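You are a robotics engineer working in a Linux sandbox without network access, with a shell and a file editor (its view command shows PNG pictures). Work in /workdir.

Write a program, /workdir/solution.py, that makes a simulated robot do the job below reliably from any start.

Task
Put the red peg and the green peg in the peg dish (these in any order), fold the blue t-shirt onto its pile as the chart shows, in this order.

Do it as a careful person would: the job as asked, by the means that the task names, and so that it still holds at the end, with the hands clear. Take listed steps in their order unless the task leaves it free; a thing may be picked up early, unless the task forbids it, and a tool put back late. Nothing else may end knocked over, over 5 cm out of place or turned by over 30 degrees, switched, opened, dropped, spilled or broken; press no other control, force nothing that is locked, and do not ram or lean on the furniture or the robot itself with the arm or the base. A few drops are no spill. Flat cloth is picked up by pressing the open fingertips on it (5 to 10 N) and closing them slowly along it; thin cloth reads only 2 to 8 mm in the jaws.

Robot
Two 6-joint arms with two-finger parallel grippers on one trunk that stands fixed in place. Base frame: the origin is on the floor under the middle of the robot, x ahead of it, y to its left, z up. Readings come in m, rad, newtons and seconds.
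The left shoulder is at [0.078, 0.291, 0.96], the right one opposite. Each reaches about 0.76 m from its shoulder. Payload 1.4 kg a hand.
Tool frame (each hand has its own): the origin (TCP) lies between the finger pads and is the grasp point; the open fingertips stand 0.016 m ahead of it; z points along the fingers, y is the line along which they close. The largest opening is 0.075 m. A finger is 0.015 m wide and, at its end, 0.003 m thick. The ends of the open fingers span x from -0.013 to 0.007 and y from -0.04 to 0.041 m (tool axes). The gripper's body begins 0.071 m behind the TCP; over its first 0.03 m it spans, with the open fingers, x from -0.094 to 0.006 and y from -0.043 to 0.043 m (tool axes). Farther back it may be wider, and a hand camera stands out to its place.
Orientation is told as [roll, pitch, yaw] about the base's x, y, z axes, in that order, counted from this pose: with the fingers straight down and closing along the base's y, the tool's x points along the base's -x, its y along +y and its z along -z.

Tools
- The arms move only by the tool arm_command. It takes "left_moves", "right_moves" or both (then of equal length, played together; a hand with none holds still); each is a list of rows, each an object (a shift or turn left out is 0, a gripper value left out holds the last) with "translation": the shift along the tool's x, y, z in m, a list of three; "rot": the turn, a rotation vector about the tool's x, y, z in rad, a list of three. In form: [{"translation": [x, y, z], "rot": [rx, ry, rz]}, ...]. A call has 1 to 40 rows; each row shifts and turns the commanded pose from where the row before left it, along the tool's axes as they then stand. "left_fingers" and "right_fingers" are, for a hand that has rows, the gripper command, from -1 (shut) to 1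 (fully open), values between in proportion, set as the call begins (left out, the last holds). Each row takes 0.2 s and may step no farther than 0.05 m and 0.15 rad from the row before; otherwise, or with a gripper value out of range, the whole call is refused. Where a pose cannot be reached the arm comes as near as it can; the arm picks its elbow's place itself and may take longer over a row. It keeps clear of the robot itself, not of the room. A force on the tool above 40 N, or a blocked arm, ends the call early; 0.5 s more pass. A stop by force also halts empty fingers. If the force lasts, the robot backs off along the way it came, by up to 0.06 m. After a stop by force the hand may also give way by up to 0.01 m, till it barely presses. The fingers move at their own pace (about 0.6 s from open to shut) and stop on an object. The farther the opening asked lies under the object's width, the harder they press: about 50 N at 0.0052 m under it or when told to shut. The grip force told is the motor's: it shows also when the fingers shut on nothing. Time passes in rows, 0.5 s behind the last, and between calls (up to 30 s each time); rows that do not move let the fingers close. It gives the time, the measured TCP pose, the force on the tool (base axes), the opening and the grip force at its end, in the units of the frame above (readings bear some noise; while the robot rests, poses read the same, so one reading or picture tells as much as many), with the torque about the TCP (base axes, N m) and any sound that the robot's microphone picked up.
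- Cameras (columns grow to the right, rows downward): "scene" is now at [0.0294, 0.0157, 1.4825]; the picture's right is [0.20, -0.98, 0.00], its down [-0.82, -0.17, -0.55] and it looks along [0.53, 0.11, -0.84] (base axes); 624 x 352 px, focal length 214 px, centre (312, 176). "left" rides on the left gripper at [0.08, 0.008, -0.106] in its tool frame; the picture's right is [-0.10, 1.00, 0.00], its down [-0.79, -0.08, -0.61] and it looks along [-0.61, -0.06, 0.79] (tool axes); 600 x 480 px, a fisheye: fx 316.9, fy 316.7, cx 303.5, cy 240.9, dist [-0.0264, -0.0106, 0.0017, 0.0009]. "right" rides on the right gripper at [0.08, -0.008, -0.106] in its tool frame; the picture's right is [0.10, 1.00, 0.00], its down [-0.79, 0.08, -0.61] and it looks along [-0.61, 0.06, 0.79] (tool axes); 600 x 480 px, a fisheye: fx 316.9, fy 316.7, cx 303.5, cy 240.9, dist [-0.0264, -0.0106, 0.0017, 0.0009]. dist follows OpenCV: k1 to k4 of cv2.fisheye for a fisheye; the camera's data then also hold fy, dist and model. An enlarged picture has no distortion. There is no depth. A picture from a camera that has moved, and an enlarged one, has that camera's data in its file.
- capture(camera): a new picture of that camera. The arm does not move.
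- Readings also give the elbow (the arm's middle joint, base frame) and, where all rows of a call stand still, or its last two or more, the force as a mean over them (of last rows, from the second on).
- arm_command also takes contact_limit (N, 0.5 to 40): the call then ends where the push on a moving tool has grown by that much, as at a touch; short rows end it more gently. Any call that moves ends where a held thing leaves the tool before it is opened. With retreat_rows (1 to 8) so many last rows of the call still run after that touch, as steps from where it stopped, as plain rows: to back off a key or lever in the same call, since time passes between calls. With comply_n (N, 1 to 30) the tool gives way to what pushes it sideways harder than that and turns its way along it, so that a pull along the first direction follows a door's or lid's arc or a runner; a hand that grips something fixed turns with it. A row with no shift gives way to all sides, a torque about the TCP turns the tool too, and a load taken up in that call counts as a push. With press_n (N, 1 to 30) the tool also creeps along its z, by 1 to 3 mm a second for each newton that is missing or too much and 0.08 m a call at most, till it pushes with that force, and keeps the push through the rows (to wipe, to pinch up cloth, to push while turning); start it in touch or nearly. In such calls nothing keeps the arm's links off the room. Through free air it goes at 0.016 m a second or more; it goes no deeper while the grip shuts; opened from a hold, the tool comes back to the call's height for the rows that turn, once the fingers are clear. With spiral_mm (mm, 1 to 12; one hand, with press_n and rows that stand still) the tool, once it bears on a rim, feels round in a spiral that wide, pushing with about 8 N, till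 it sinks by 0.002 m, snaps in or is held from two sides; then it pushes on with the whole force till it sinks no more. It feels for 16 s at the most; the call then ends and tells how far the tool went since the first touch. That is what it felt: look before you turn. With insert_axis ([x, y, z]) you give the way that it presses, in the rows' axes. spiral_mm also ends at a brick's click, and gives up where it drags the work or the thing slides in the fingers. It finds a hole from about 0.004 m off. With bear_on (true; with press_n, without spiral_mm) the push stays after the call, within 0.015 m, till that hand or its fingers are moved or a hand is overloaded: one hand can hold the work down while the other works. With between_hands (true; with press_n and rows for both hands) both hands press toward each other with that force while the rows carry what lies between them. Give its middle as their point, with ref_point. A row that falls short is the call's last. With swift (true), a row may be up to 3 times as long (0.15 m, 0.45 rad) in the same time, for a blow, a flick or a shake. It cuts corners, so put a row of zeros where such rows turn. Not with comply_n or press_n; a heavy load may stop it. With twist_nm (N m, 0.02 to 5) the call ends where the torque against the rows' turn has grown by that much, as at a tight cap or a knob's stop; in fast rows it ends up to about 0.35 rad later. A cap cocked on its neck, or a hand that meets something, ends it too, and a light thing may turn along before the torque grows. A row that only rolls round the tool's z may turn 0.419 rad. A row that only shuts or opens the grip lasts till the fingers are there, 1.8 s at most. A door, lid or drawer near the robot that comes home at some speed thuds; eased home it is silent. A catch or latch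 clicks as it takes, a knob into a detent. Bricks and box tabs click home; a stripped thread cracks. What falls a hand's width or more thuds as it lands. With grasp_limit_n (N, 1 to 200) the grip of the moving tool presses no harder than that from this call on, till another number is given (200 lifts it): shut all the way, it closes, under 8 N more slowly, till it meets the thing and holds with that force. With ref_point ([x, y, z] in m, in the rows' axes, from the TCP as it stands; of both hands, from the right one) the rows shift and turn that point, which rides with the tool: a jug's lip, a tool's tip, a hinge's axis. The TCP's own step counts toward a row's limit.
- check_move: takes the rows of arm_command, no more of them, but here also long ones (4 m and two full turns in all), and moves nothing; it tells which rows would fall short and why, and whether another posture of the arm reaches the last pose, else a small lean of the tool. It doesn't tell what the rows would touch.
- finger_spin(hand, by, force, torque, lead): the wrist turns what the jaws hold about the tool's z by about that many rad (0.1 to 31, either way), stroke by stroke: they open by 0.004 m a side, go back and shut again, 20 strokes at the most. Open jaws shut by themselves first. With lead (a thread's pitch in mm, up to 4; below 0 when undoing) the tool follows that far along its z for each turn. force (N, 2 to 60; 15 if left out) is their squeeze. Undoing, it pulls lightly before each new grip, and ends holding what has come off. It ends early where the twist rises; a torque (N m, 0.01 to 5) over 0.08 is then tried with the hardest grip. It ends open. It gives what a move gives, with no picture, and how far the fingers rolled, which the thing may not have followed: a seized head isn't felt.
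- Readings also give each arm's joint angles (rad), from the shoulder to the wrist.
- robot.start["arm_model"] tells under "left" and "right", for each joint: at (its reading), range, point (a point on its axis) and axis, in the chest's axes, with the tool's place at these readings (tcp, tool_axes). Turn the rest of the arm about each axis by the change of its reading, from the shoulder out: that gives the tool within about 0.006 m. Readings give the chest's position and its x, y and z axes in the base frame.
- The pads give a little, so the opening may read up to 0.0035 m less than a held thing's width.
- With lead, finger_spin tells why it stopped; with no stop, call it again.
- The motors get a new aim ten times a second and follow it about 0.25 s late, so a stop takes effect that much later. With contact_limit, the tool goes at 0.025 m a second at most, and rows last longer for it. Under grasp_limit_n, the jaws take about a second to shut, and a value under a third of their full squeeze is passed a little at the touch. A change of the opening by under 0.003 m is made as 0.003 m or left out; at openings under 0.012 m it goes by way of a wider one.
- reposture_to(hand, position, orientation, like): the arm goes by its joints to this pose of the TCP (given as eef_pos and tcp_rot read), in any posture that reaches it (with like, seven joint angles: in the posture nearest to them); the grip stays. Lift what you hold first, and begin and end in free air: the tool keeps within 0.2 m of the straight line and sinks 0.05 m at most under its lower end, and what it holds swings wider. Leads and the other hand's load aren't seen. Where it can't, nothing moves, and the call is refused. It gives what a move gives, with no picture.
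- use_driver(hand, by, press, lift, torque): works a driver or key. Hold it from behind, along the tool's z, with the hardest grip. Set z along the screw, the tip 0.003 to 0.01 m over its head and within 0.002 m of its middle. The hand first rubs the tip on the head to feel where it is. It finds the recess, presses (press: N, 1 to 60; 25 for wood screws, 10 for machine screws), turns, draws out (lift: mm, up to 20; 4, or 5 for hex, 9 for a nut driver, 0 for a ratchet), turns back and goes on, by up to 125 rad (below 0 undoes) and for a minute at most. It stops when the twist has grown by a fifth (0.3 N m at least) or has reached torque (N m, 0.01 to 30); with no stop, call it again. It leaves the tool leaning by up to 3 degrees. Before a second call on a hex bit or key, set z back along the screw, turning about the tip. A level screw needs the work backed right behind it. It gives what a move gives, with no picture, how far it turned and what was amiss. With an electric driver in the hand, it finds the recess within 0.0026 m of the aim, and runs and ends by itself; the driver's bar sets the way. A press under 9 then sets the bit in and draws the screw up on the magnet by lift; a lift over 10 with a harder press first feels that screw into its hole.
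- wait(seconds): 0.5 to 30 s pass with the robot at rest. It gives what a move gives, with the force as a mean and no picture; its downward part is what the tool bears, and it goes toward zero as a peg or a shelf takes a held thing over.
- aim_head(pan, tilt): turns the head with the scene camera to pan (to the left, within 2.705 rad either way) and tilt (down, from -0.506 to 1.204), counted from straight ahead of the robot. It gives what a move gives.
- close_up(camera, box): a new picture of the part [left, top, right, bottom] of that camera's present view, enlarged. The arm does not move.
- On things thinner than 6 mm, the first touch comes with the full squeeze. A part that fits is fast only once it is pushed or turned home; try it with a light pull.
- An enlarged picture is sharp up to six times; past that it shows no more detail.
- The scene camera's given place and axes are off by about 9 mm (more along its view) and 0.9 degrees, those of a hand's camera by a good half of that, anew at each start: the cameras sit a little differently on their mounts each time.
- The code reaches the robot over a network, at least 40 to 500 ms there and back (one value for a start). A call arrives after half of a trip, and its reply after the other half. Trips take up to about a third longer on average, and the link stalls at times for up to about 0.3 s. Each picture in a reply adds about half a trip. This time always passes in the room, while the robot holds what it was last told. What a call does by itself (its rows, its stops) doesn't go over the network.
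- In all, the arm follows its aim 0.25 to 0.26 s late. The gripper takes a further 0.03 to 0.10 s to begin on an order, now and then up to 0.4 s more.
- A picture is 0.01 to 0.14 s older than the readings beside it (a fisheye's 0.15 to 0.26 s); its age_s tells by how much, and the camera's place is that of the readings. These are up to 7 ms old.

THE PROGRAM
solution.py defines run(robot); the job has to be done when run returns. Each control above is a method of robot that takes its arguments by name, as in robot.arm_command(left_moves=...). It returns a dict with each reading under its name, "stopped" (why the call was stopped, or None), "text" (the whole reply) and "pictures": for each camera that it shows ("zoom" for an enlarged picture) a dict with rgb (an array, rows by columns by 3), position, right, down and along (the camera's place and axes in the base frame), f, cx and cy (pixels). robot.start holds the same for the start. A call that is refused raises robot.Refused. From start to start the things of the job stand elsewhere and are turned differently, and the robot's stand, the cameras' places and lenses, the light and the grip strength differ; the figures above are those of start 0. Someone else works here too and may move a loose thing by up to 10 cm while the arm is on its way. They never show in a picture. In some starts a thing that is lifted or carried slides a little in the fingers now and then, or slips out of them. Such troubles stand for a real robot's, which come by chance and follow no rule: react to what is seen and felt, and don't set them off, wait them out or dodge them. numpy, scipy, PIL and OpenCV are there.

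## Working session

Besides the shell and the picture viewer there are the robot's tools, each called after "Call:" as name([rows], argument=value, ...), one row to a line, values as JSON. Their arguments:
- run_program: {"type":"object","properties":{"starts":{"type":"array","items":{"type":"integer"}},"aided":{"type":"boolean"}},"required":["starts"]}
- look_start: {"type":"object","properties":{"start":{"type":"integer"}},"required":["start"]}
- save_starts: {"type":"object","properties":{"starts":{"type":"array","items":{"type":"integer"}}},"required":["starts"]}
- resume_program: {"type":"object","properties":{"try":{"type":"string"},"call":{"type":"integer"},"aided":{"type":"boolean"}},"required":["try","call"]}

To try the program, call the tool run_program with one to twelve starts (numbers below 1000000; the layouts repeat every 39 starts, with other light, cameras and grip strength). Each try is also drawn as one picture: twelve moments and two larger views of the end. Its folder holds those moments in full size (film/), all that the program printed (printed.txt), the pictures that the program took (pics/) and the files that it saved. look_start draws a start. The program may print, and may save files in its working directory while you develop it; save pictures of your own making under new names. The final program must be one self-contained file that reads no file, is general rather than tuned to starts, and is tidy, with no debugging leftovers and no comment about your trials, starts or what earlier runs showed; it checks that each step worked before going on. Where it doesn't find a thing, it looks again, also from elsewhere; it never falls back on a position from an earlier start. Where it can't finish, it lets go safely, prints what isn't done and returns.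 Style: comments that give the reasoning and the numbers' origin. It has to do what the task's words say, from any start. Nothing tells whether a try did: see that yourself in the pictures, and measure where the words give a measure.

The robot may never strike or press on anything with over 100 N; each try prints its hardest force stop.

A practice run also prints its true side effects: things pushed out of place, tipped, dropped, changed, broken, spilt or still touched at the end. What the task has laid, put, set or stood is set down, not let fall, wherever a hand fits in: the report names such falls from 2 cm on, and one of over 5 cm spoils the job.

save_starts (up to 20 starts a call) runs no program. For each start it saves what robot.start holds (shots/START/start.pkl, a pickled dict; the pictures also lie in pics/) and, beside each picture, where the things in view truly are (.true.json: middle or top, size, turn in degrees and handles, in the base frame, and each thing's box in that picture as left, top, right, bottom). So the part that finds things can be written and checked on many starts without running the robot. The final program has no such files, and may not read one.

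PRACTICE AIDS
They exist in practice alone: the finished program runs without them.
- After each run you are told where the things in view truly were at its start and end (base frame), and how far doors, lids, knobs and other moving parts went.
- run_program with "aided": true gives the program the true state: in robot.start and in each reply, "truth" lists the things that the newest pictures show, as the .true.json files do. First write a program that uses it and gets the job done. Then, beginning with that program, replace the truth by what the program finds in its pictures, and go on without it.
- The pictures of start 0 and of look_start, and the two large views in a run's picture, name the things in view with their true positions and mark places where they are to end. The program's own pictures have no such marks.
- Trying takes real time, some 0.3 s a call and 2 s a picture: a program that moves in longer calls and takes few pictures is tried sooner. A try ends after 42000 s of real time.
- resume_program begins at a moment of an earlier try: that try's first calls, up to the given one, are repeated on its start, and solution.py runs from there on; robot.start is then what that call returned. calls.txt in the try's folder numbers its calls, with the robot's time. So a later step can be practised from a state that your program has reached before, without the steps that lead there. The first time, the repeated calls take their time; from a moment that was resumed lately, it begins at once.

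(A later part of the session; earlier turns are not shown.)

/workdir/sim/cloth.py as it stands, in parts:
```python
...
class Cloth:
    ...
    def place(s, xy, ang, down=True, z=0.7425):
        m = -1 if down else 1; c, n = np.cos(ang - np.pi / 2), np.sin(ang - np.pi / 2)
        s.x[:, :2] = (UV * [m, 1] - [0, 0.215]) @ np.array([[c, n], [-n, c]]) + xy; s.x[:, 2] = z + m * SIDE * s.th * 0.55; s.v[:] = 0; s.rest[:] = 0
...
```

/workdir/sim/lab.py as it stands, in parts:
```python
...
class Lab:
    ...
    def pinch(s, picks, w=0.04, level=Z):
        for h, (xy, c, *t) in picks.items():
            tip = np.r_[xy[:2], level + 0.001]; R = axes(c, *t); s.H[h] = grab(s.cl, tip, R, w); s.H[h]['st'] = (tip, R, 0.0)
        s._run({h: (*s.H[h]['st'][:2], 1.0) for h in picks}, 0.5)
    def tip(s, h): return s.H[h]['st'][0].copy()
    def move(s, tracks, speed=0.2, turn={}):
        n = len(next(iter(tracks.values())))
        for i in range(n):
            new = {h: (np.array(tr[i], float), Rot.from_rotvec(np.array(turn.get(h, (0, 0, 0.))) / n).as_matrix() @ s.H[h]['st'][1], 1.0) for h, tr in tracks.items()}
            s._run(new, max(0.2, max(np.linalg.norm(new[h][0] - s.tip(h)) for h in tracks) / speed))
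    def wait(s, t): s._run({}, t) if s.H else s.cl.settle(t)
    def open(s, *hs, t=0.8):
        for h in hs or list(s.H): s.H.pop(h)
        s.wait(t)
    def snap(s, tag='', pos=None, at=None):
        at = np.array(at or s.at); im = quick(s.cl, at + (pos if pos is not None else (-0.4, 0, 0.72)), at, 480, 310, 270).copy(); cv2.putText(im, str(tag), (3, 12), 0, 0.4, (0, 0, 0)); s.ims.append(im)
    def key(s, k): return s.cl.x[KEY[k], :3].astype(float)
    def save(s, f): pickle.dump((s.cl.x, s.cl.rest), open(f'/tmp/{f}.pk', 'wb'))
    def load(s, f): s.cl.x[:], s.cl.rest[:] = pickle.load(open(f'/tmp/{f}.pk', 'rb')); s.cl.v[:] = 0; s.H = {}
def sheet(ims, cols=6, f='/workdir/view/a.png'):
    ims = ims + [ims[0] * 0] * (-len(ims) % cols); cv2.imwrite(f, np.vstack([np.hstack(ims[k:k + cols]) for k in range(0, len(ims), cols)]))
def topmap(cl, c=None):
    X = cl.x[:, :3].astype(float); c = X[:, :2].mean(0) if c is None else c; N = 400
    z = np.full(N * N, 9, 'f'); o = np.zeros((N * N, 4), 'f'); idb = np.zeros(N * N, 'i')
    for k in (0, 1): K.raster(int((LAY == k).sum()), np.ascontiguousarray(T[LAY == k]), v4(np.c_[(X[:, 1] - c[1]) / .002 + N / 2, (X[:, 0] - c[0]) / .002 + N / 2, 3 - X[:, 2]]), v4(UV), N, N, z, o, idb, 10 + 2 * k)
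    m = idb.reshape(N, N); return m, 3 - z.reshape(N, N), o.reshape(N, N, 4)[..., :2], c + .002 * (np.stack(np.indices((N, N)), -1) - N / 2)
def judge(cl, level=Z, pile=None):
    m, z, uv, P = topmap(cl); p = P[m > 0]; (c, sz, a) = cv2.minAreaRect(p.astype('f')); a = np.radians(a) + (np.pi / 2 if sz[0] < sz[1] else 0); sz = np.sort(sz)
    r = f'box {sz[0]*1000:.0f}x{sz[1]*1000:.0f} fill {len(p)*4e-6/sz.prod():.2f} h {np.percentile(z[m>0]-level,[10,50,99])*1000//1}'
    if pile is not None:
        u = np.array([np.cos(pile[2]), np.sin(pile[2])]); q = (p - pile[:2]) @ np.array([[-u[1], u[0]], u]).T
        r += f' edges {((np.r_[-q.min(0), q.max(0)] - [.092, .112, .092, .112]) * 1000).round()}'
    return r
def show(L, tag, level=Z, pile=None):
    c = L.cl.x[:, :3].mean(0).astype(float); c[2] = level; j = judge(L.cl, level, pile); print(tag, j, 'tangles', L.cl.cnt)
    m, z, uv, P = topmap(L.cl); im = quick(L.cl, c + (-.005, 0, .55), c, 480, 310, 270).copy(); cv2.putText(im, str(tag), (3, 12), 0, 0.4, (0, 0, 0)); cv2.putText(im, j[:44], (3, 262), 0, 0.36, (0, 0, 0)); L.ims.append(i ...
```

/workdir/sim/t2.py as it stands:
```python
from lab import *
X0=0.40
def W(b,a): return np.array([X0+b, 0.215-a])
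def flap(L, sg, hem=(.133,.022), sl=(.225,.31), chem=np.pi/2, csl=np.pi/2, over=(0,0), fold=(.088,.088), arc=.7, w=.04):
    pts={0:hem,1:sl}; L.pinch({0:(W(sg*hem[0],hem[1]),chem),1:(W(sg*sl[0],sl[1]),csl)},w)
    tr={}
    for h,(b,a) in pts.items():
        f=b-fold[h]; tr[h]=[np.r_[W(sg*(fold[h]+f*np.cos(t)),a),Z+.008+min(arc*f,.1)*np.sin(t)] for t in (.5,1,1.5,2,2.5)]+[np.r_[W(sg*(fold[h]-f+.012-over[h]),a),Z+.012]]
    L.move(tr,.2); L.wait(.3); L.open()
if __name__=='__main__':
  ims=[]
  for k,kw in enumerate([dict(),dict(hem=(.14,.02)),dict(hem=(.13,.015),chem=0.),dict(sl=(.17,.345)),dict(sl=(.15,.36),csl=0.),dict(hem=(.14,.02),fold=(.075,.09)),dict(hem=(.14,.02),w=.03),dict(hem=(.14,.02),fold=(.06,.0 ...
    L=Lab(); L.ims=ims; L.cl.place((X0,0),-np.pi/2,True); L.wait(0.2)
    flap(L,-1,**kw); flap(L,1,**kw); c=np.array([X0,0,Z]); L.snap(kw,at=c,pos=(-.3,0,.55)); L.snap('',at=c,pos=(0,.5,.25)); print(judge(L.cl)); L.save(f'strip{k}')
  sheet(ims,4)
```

View /workdir/view/a.png

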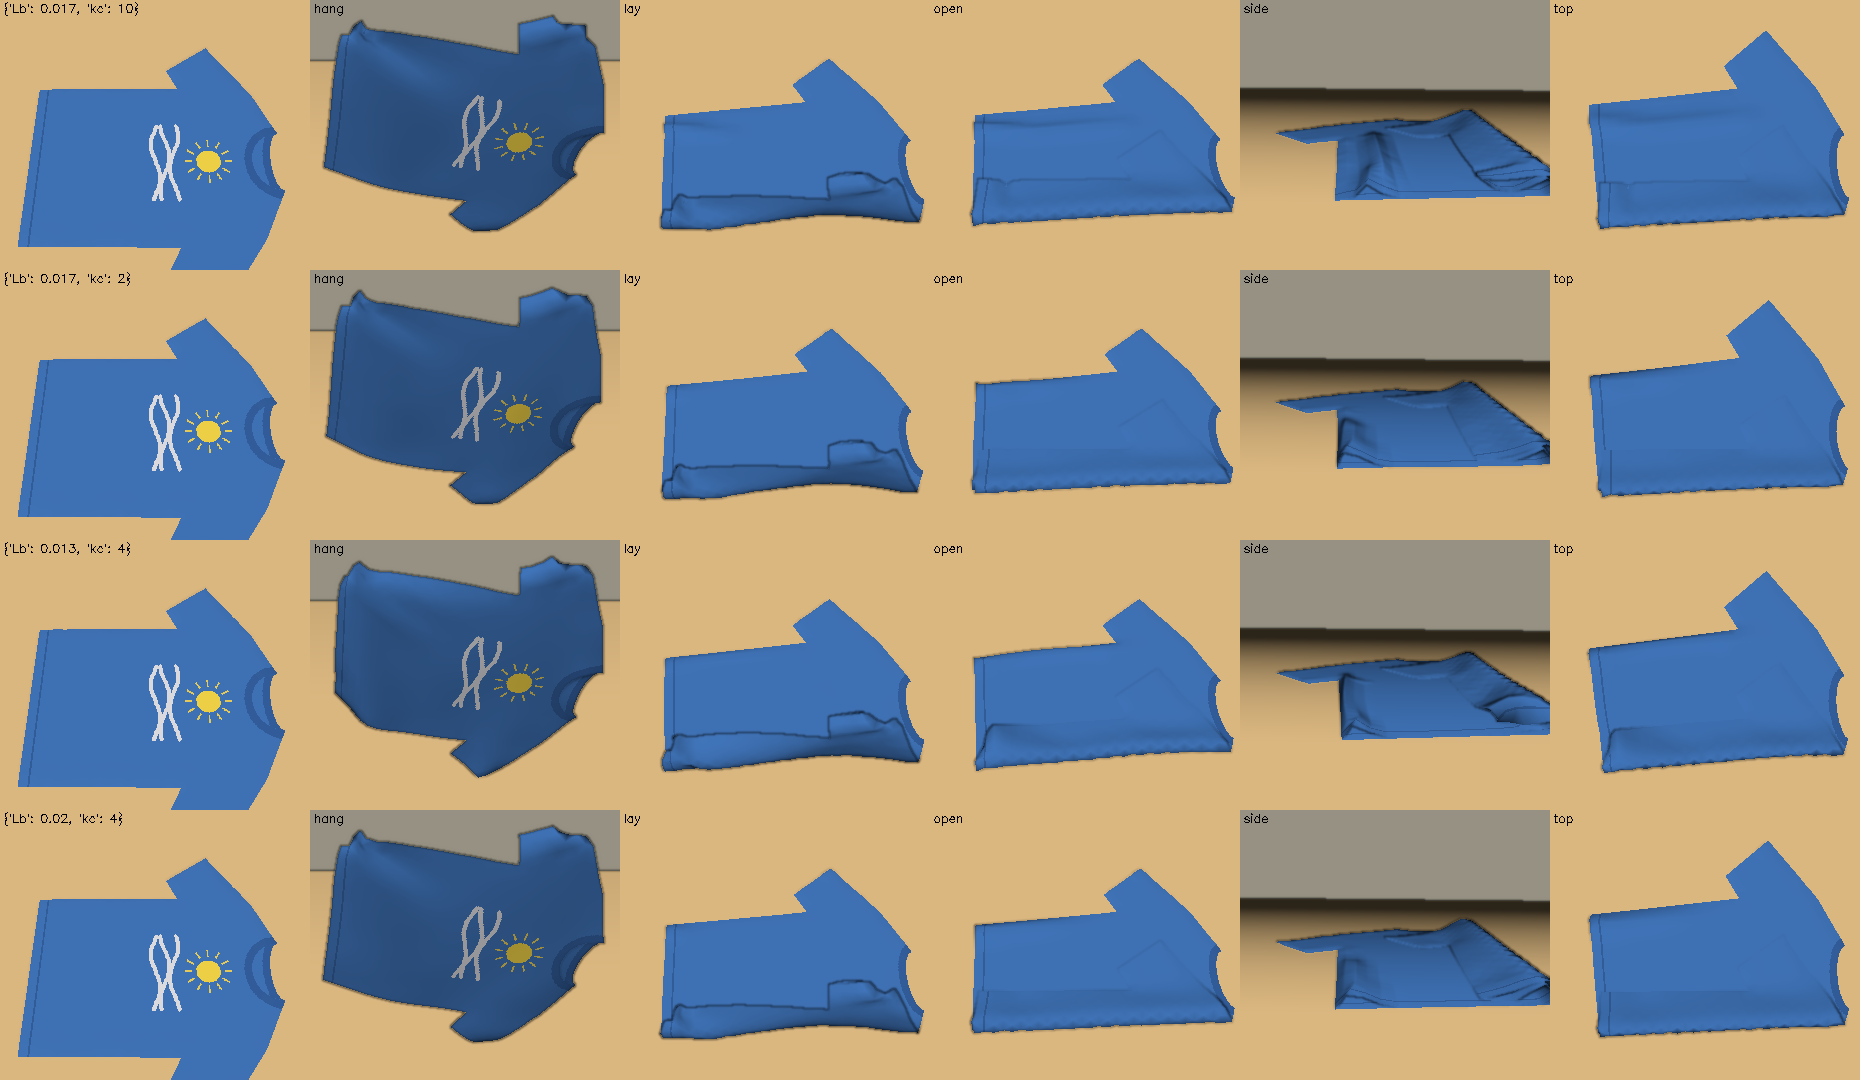

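```bash
cd /workdir/sim; sed -i 's/at = np.array(at or s.at)/at = np.array(s.at if at is None else at)/' lab.py; time python t2.py
```

```text
box 168x426 fill 0.83 h [ 9. 18. 27.]
box 164x428 fill 0.84 h [11. 18. 31.]
box 160x428 fill 0.88 h [ 2. 17. 28.]
box 186x425 fill 0.77 h [ 2. 18. 29.]
box 212x428 fill 0.75 h [ 2. 17. 28.]
box 154x429 fill 0.88 h [11. 17. 34.]
box 166x428 fill 0.82 h [ 7. 19. 32.]
box 129x429 fill 0.88 h [12. 19. 41.]
real	0m24.316s
user	0m24.370s
sys	0m0.072s
```

View /workdir/view/a.png

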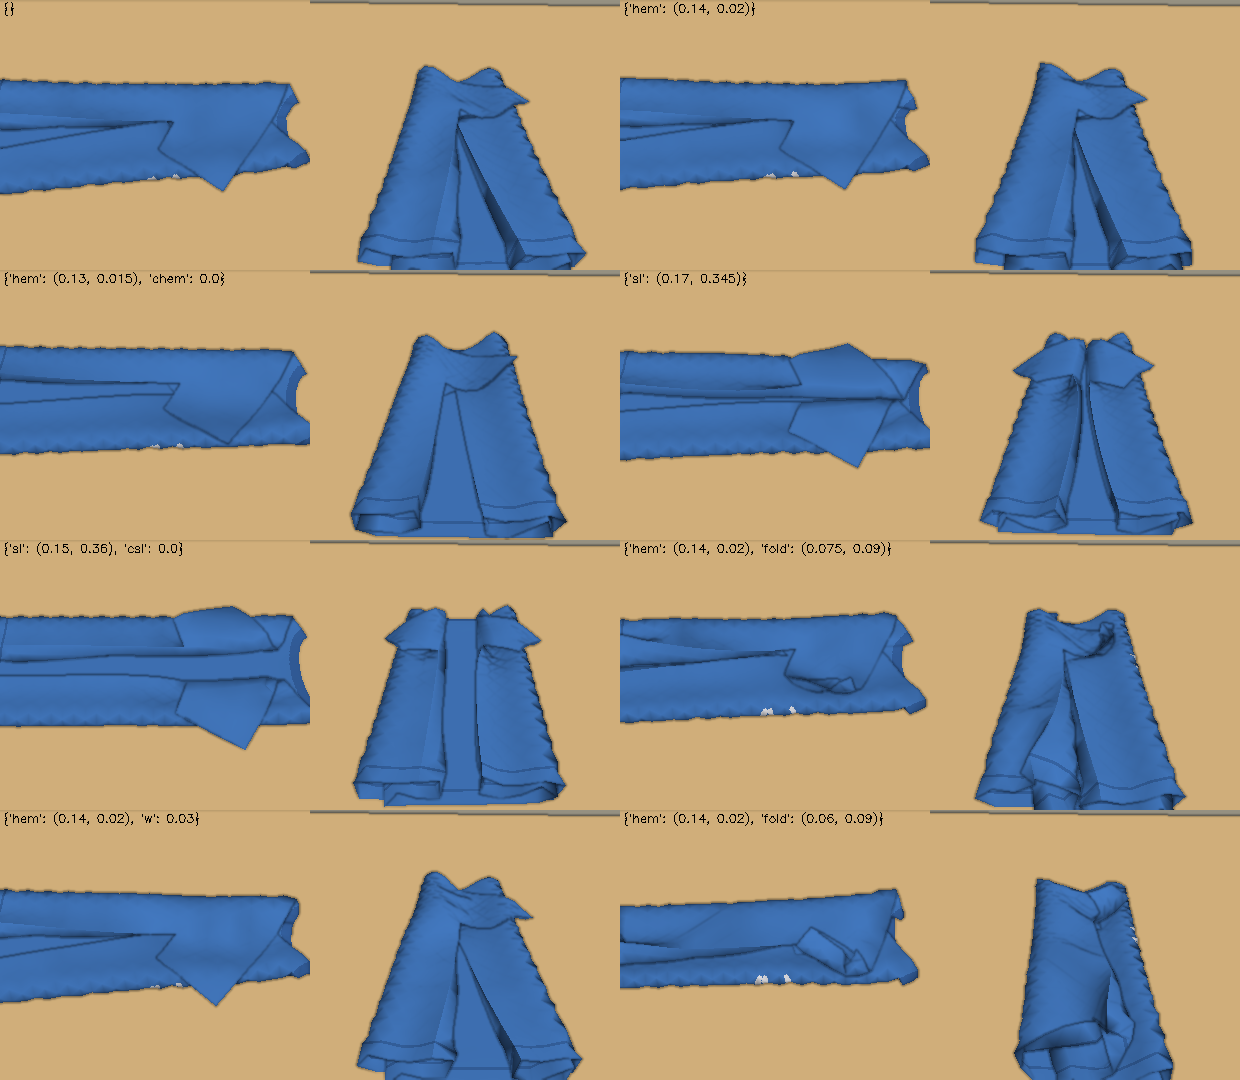

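```bash
cd /workdir/sim; cat > t3.py <<'E'
from t2 import *
def strip(name, ckw={}, **kw):
    L=Lab(**ckw); L.cl.place((X0,0),-np.pi/2,True); L.wait(0.2); flap(L,-1,**kw); flap(L,1,**kw); L.save(name); return L
def half(L, picks, w=.04, h=.08, end=.40, turn=0., speed=.2, zend=.03):
    L.pinch({k:(W(b,a),c) for k,(b,a,c) in enumerate(picks)},w); tr={}
    for k,(b,a,c) in enumerate(picks):
        tr[k]=[np.r_[W(b,a+(end-a)*f),Z+z] for f,z in ((.03,.5*h),(.12,.9*h),(.25,h),(.5,h),(.75,h),(.92,.5*h+.5*zend),(1,zend))]
    n=len(L.ims); L.move({k:t[:3] for k,t in tr.items()},speed,{k:(-turn,0,0) for k in tr}); L.snap('',at=(X0,0,Z),pos=(-.45,.3,.4)); L.move({k:t[3:] for k,t in tr.items()},speed); L.wait(.3); L.snap('',at=(X0,-.1,Z),pos=(-.35,-.2,.35)); L.open()
if __name__=='__main__':
  ims=[]; L=strip('s',hem=(.135,.02),fold=(.09,.103)); L.ims=ims; print(judge(L.cl)); Q=np.pi/2
  for k,kw in enumerate([dict(picks=[(.06,.015,Q),(-.06,.015,Q)]),dict(picks=[(0,.015,Q)]),dict(picks=[(0,.015,Q)],h=.17),dict(picks=[(0,.015,Q)],h=.05),dict(picks=[(0,.015,0)],w=.075),dict(picks=[(0,.015,0)],w=.075,h=.17),dict(picks=[(0,.015,0)],w=.075,turn=-1.),dict(picks=[(0,.01,0)],w=.04)]):
    L.load('s'); half(L,**kw); show(L,k); L.save(f'h{k}')
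  sheet(ims,6)
E
time python t3.py
```

```text
box 196x425 fill 0.84 h [ 2. 15. 25.]
0 box 198x242 fill 0.90 h [ 6. 21. 39.] tangles 24
1 box 200x230 fill 0.88 h [ 8. 24. 41.] tangles 81
2 box 206x242 fill 0.88 h [10. 21. 39.] tangles 152
3 box 194x228 fill 0.87 h [ 8. 26. 50.] tangles 207
4 box 214x240 fill 0.85 h [ 8. 22. 49.] tangles 201
5 box 184x230 fill 0.77 h [16. 41. 63.] tangles 2610
6 box 164x232 fill 0.88 h [17. 34. 61.] tangles 274
7 box 162x220 fill 0.90 h [16. 34. 53.] tangles 301
real	0m30.489s
user	0m30.569s
sys	0m0.112s
```

View /workdir/view/a.png

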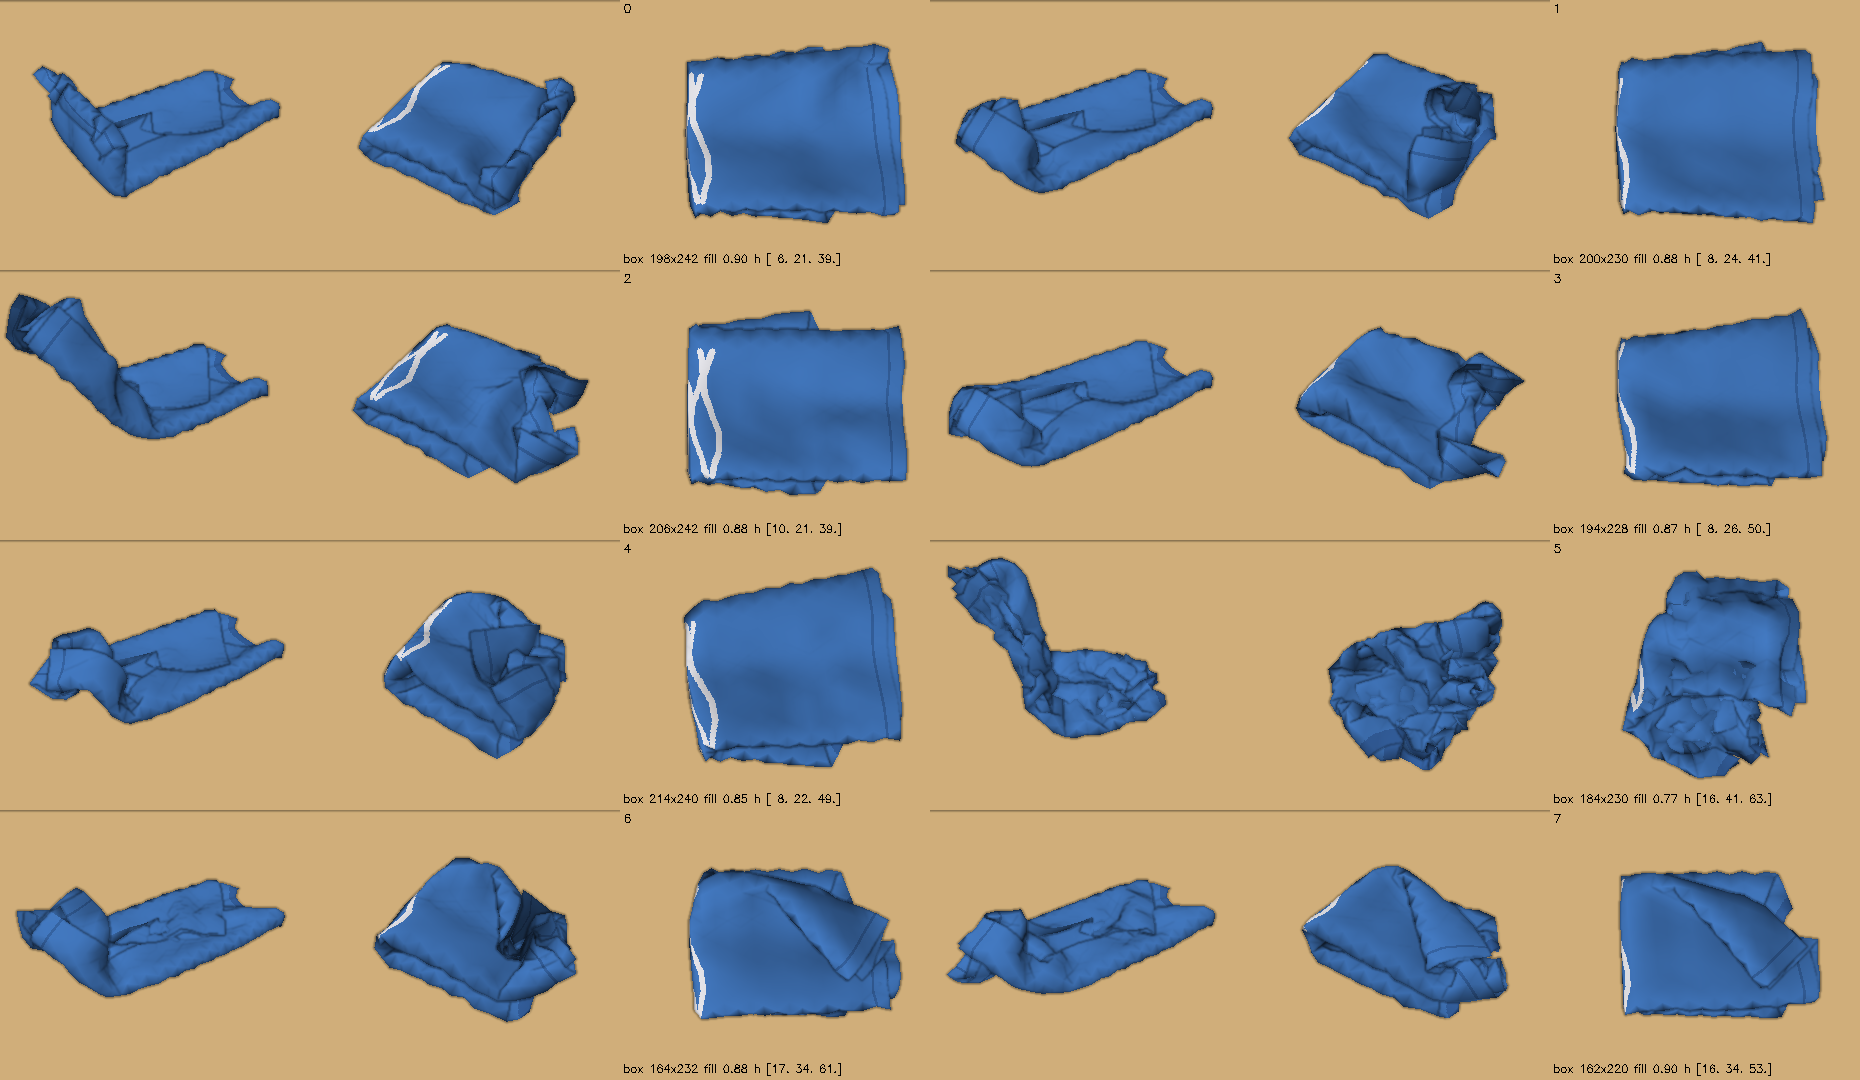

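```bash
cd /workdir/sim; sed -i 's/s.cl.v\[:\] = 0; s.H = {}/s.cl.v[:] = 0; s.H = {}; s.cl.due = s.cl.cnt = 0; s.cl.tick += 5/' lab.py; cat > t4.py <<'E'
from t3 import *
PILE=np.array([.5,-.42,0.]); PT=.782
def boxes(L,p=PILE): L.cl.boxes([((0.5, 0, 0.72), (3, 3, 0.04), 0),((p[0],p[1],.761),(.229,.189,.042),p[2])])
def ext(L):
    m,z,uv,P=topmap(L.cl); p=P[m>0]; return p.min(0),p.max(0)
def t1(L, inset=.015, w=.04, closing=np.pi/2, tilt=0., drag=.03, speed=.2):
    lo,hi=ext(L); e=np.array([(lo[0]+hi[0])/2,hi[1]-inset]); L.pinch({0:(e,closing)},w); c=(X0,-.1,Z+.08)
    L.move({0:[np.r_[e+[0,-d],Z+z] for d,z in ((.01,.06),(.06,.15),(.15,.23),(.17,.3))]},speed); L.wait(.5); L.snap('',at=L.tip(0)-[0,0,.11],pos=(-.2,.45,.1))
    x1=PILE[0]-.112+inset
    L.move({0:[[PILE[0]+.112+drag,PILE[1],PT+.26]]},speed,{0:(0,0,-np.pi/2)}); L.wait(.5);  L.snap('',at=L.tip(0)-[0,0,.11],pos=(-.2,.45,.1))
    L.move({0:[[x1+o,PILE[1],PT+z] for o,z in ((.2+drag,.205),(.15,.15),(.09,.1))]},speed*.7,{0:(0,tilt/2,0)}); L.snap('',at=L.tip(0)-[-.05,0,.05],pos=(-.3,.35,.2))
    L.move({0:[[x1+o,PILE[1],PT+z] for o,z in ((.03,.05),(0,.02))]},speed*.7,{0:(0,tilt/2,0)}); L.wait(.3); L.snap('',at=(*PILE[:2],PT),pos=(-.4,.1,.3)); L.open(); L.snap('',at=(*PILE[:2],PT),pos=(-.4,.1,.3))
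if __name__=='__main__':
  ims=[]; L=strip('s',hem=(.135,.02),fold=(.083,.103)); L.ims=[]; half(L,picks=[(0,.015,np.pi/2)],end=.385); show(L,0); L.save('p'); L.ims=ims; boxes(L)
  for k,kw in enumerate([dict(),dict(inset=.008,w=.03),dict(inset=.025),dict(inset=.012,closing=0.)]):
    L.load('p'); t1(L,**kw); show(L,k,PT,PILE)
  sheet(ims,6)
E
time python t4.py
```

```text
0 box 178x220 fill 0.92 h [16. 26. 40.] tangles 5
0 box 207x301 fill 0.83 h [-23.  12.  42.] edges [ 97.  34.  19. -50.] tangles 5
1 box 217x227 fill 0.79 h [ 8. 28. 58.] edges [39.  4. 39.  0.] tangles 17
2 box 206x264 fill 0.85 h [-9.  8. 29.] edges [ 38.  65.  42. -83.] tangles 13
3 box 183x230 fill 0.85 h [-9. 16. 52.] edges [ 22. 103.  -6. -89.] tangles 5
real	0m35.169s
user	0m34.545s
sys	0m0.123s
```

View /workdir/view/a.png

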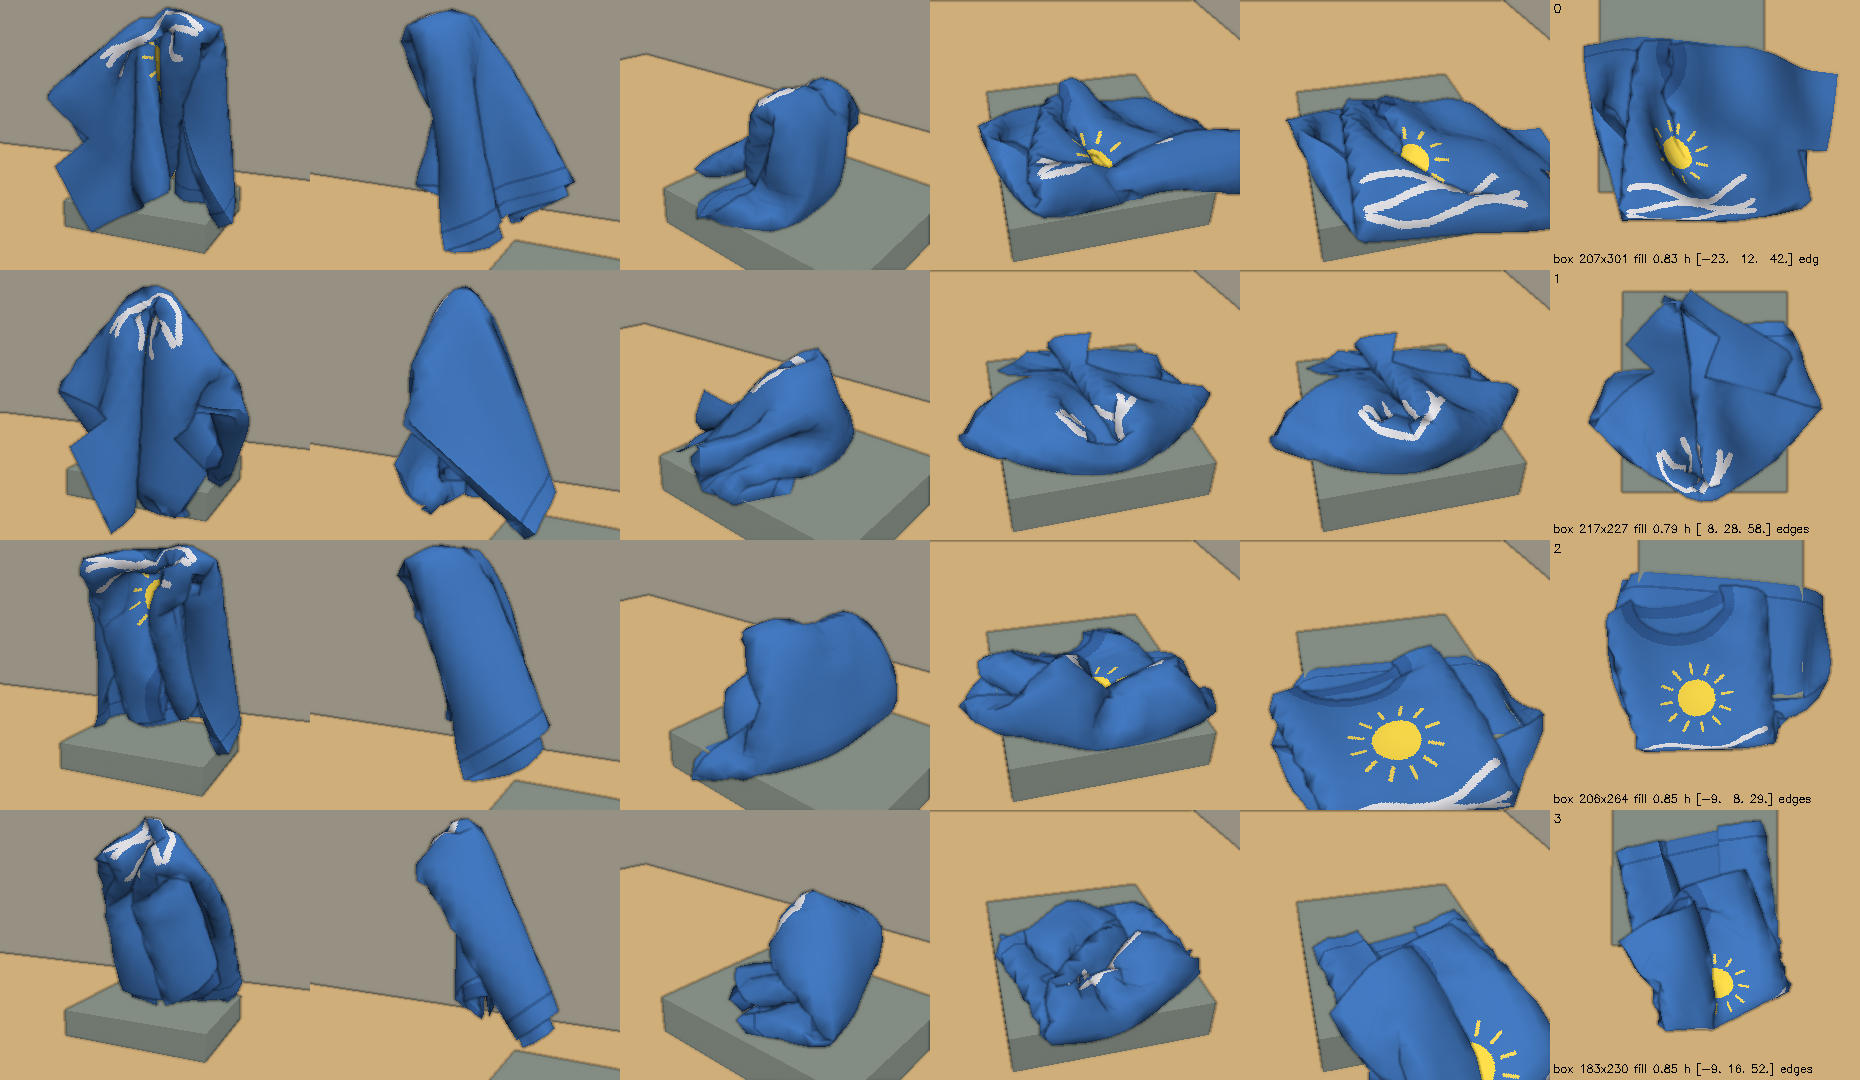

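```bash
cd /workdir/sim; cat > t5.py <<'E'
from t4 import *
def down(L, picks, w=.04, h=.08, end=.03, speed=.2, zend=.03, turn=0.):
    L.pinch({k:(W(b,a),c) for k,(b,a,c) in enumerate(picks)},w); tr={}
    for k,(b,a,c) in enumerate(picks):
        tr[k]=[np.r_[W(b,a+(end-a)*f),Z+z] for f,z in ((.03,.5*h),(.12,.9*h),(.25,h),(.5,h),(.75,h),(.92,.5*h+.5*zend),(1,zend))]
    L.move({k:t[:3] for k,t in tr.items()},speed,{k:(turn,0,0) for k in tr}); L.snap('',at=(X0,0,Z),pos=(-.45,-.3,.4)); L.move({k:t[3:] for k,t in tr.items()},speed); L.wait(.3); L.snap('',at=(X0,.1,Z),pos=(-.35,.2,.35)); L.open()
if __name__=='__main__':
  ims=[]; L=Lab(); L.ims=ims; Q=np.pi/2
  for k,kw in enumerate([dict(picks=[(0,.40,Q)],w=.03),dict(picks=[(0,.38,Q)],end=.05),dict(picks=[(0,.38,Q)],h=.05,end=.05),dict(picks=[(0,.38,Q)],h=.13,end=.05),dict(picks=[(0,.395,0)],w=.05),dict(picks=[(0.06,.40,Q),(-0.06,.40,Q)]),dict(picks=[(0,.38,Q)],end=.05,turn=.7),dict(picks=[(0,.37,Q)],w=.06,end=.05)]):
    L.load('s'); down(L,**kw); show(L,k); L.save(f'd{k}')
  sheet(ims,6)
E
time python t5.py
```

```text
Traceback (most recent call last):
  File "/workdir/sim/t5.py", line 10, in <module>
    L.load('s'); down(L,**kw); show(L,k); L.save(f'd{k}')
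                 ~~~~^^^^^^^^
  File "/workdir/sim/t5.py", line 3, in down
    L.pinch({k:(W(b,a),c) for k,(b,a,c) in enumerate(picks)},w); tr={}
    ~~~~~~~^^^^^^^^^^^^^^^^^^^^^^^^^^^^^^^^^^^^^^^^^^^^^^^^^^^^
  File "/workdir/sim/lab.py", line 36, in pinch
    tip = np.r_[xy[:2], level + 0.001]; R = axes(c, *t); s.H[h] = grab(s.cl, tip, R, w); s.H[h]['st'] = (tip, R, 0.0)
                                                                                         ~~~~~~^^^^^^
TypeError: 'NoneType' object does not support item assignment

real	0m0.851s
user	0m1.015s
sys	0m0.036s
```

View /workdir/view/a.png

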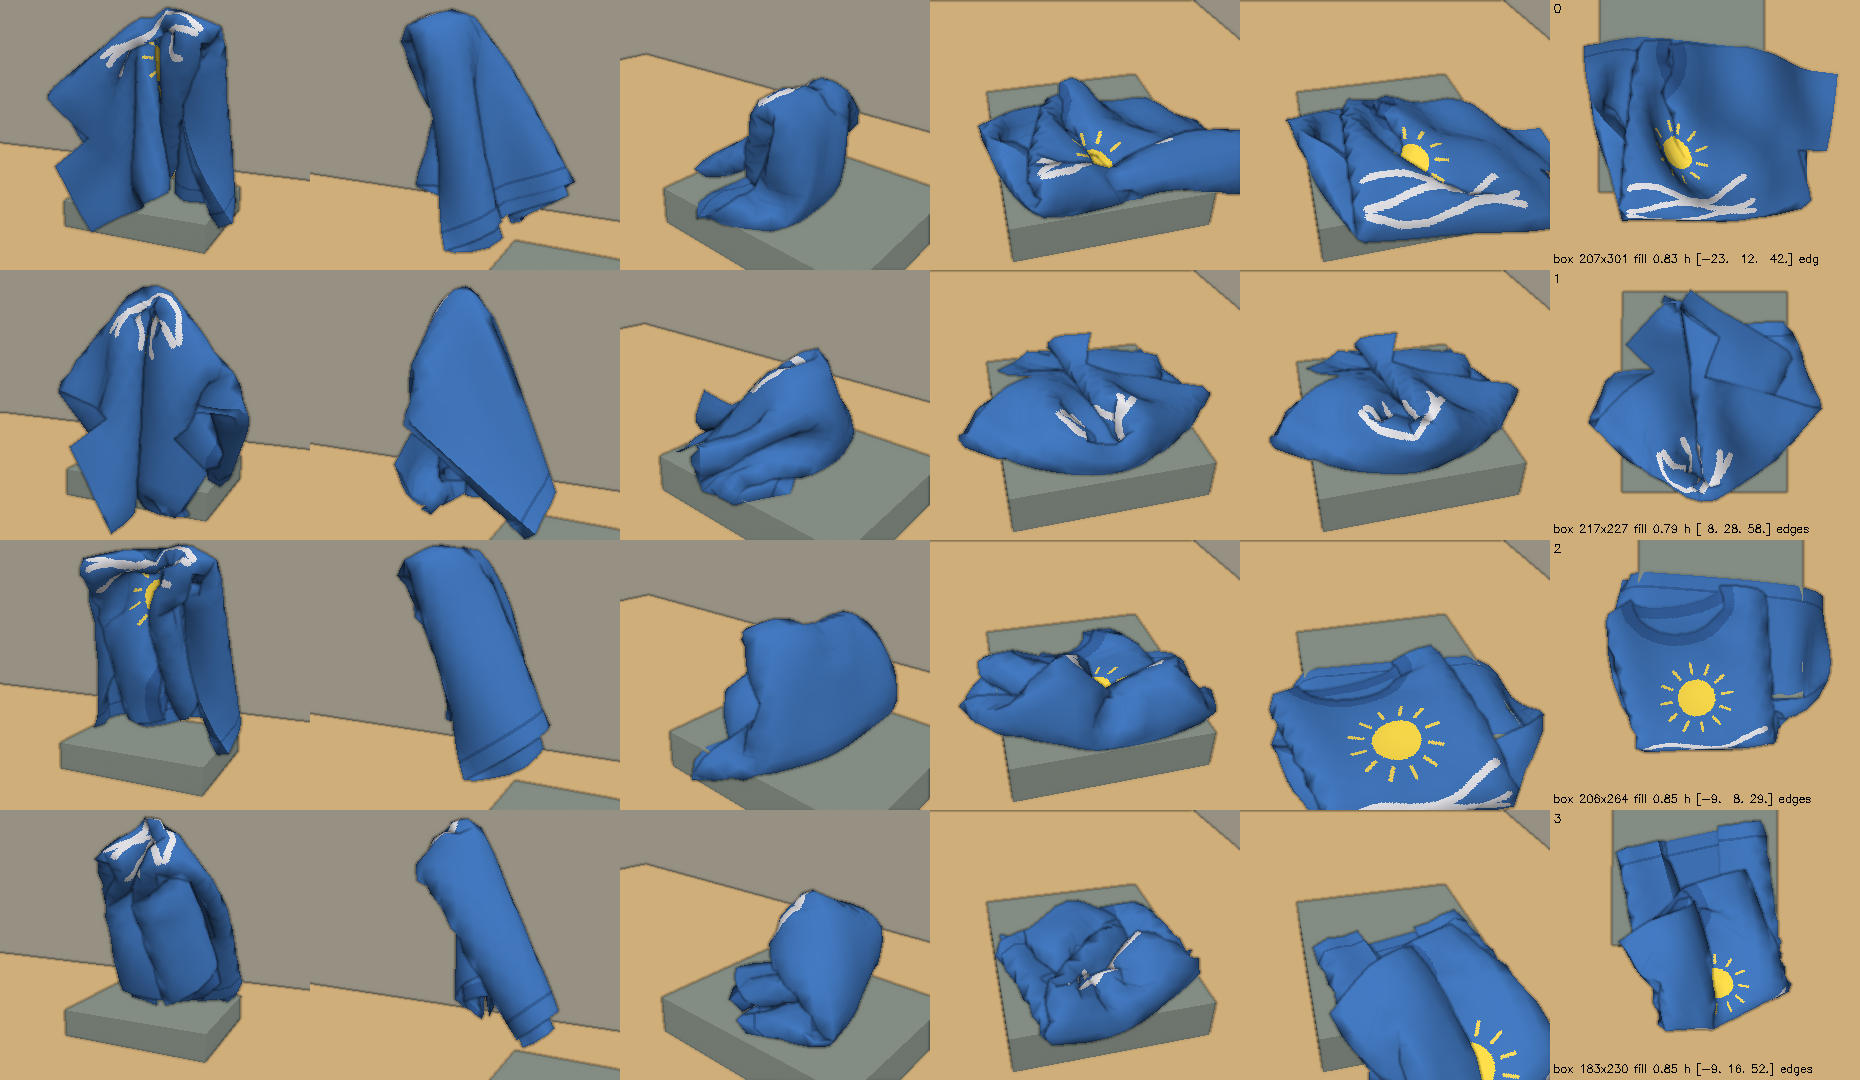

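```bash
cd /workdir/sim; rm -f ../view/a.png; python - <<'E'
s=open('t5.py').read()
s=s.replace("    L.pinch({k:(W(b,a),c)","    lo,hi=ext(L); end=end+.215-hi[1]; picks=[(b+(L.key('N1')+L.key('N2'))[0]/2-X0,a-.43+.215-lo[1],c) for b,a,c in picks]\n    L.pinch({k:(W(b,a),c)")
open('t5.py','w').write(s)
E
time python t5.py
```

```text
0 box 194x216 fill 0.91 h [10. 25. 45.] tangles 5
1 box 193x228 fill 0.85 h [15. 27. 40.] tangles 5
2 box 200x225 fill 0.84 h [14. 28. 42.] tangles 6
3 box 195x223 fill 0.84 h [18. 31. 49.] tangles 16
4 box 212x221 fill 0.83 h [14. 29. 47.] tangles 5
5 box 205x227 fill 0.82 h [12. 24. 42.] tangles 21
6 box 192x228 fill 0.85 h [12. 26. 43.] tangles 7
7 box 178x240 fill 0.89 h [14. 26. 41.] tangles 5
real	0m23.086s
user	0m22.986s
sys	0m0.135s
```

View /workdir/view/a.png

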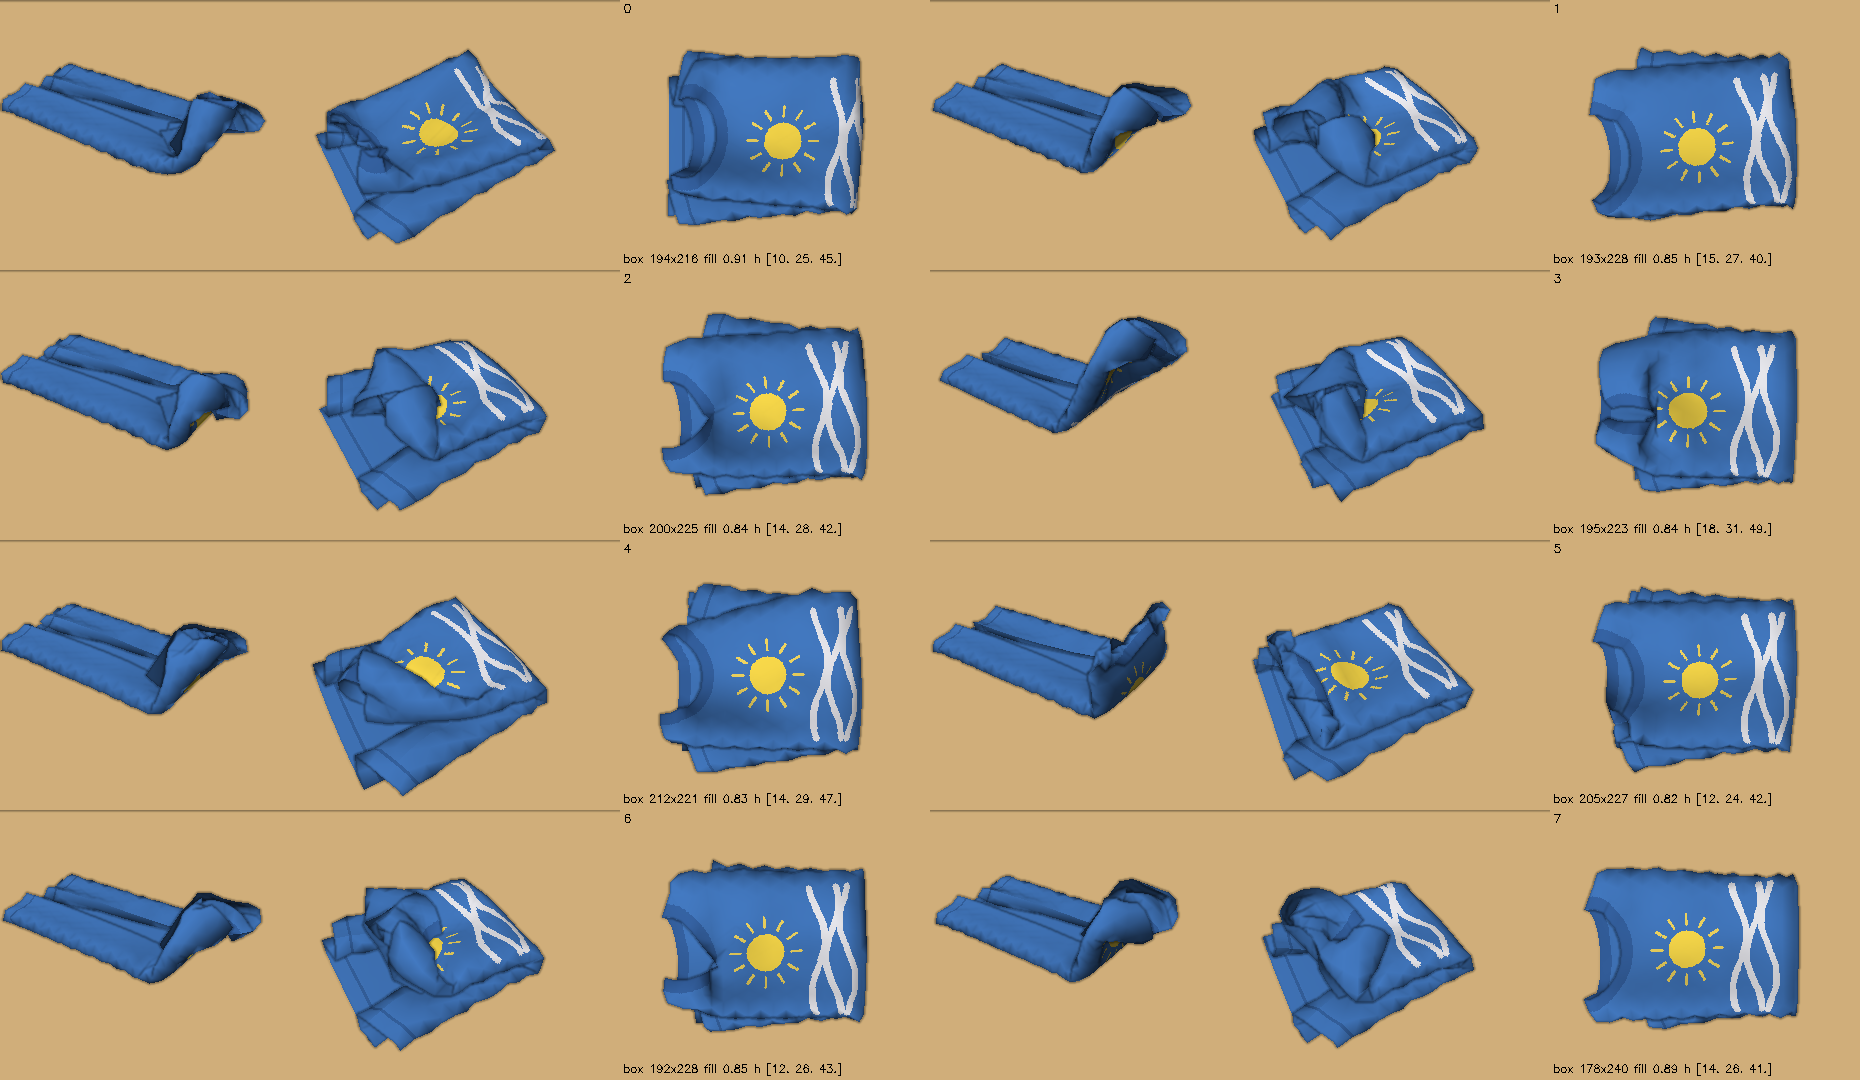

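```bash
cd /workdir/sim; rm -f ../view/a.png; cat > t6.py <<'E'
from t5 import *
def drag(L, u, v, way, closing, h=.05, w=.04, gap=.05, speed=.15, n=3):
    lo,hi=ext(L); c=(lo+hi)/2; hs=(hi-lo)/2; e=c+hs*[u,v]; d=np.array([np.cos(way),np.sin(way)]); D=min((hs[0]+.095+gap)/max(abs(d[0]),1e-3),(hs[1]+.115+gap)/max(abs(d[1]),1e-3))
    p=np.r_[c+D*d,np.pi/2]; boxes(L,p); L.pinch({0:(e,closing)},w); at=np.r_[c+.6*D*d,Z+.03]; pos=np.r_[.45*np.array([d[1],-d[0]])+.25*d,.3]
    L.move({0:[np.r_[e+.02*d,PT+h*.7],np.r_[e+(gap+.02)*d,PT+h]]},speed); L.snap('',at=at,pos=pos)
    L.move({0:[np.r_[e+(D-.08)*d,PT+h*.8]]},speed); L.snap('',at=at,pos=pos); L.move({0:[np.r_[e+(D-.01)*d,PT+.008]]},speed); L.wait(.2); L.open(); return p
if __name__=='__main__':
  ims=[]; L=Lab(); L.ims=ims; Q=np.pi/2
  for k,a in enumerate([(.8,0,0,0),(.8,0,0,Q),(.8,0,0,0,.02),(.8,0,0,0,.09),(0,-.85,-Q,Q),(0,-.85,-Q,Q,.02),(.75,-.8,-.85,-.85),(.6,.6,.6,.6)]):
    L.load('d7'); p=drag(L,*a); show(L,k,PT,p)
  sheet(ims,6)
E
time python t6.py
```

```text
0 box 185x239 fill 0.87 h [12. 26. 40.] edges [-6.  9. 10.  7.] tangles 15
1 box 176x250 fill 0.77 h [23. 34. 49.] edges [-11.  -4.   3.  30.] tangles 34
2 box 194x242 fill 0.85 h [11. 24. 39.] edges [-2.  8. 12. 10.] tangles 11
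3 box 191x241 fill 0.86 h [12. 25. 41.] edges [-5.  5. 13. 15.] tangles 9
4 box 196x243 fill 0.84 h [10. 30. 47.] edges [17.  4. -5. 16.] tangles 10
5 box 191x237 fill 0.86 h [11. 27. 49.] edges [ 3. 13.  3.  5.] tangles 54
6 box 208x241 fill 0.83 h [ 1. 20. 42.] edges [-17.  30.  61.   6.] tangles 23
7 box 203x419 fill 0.73 h [-22.   1.  26.] edges [-15.  81. 201.  33.] tangles 12
real	0m31.495s
user	0m30.650s
sys	0m0.162s
```

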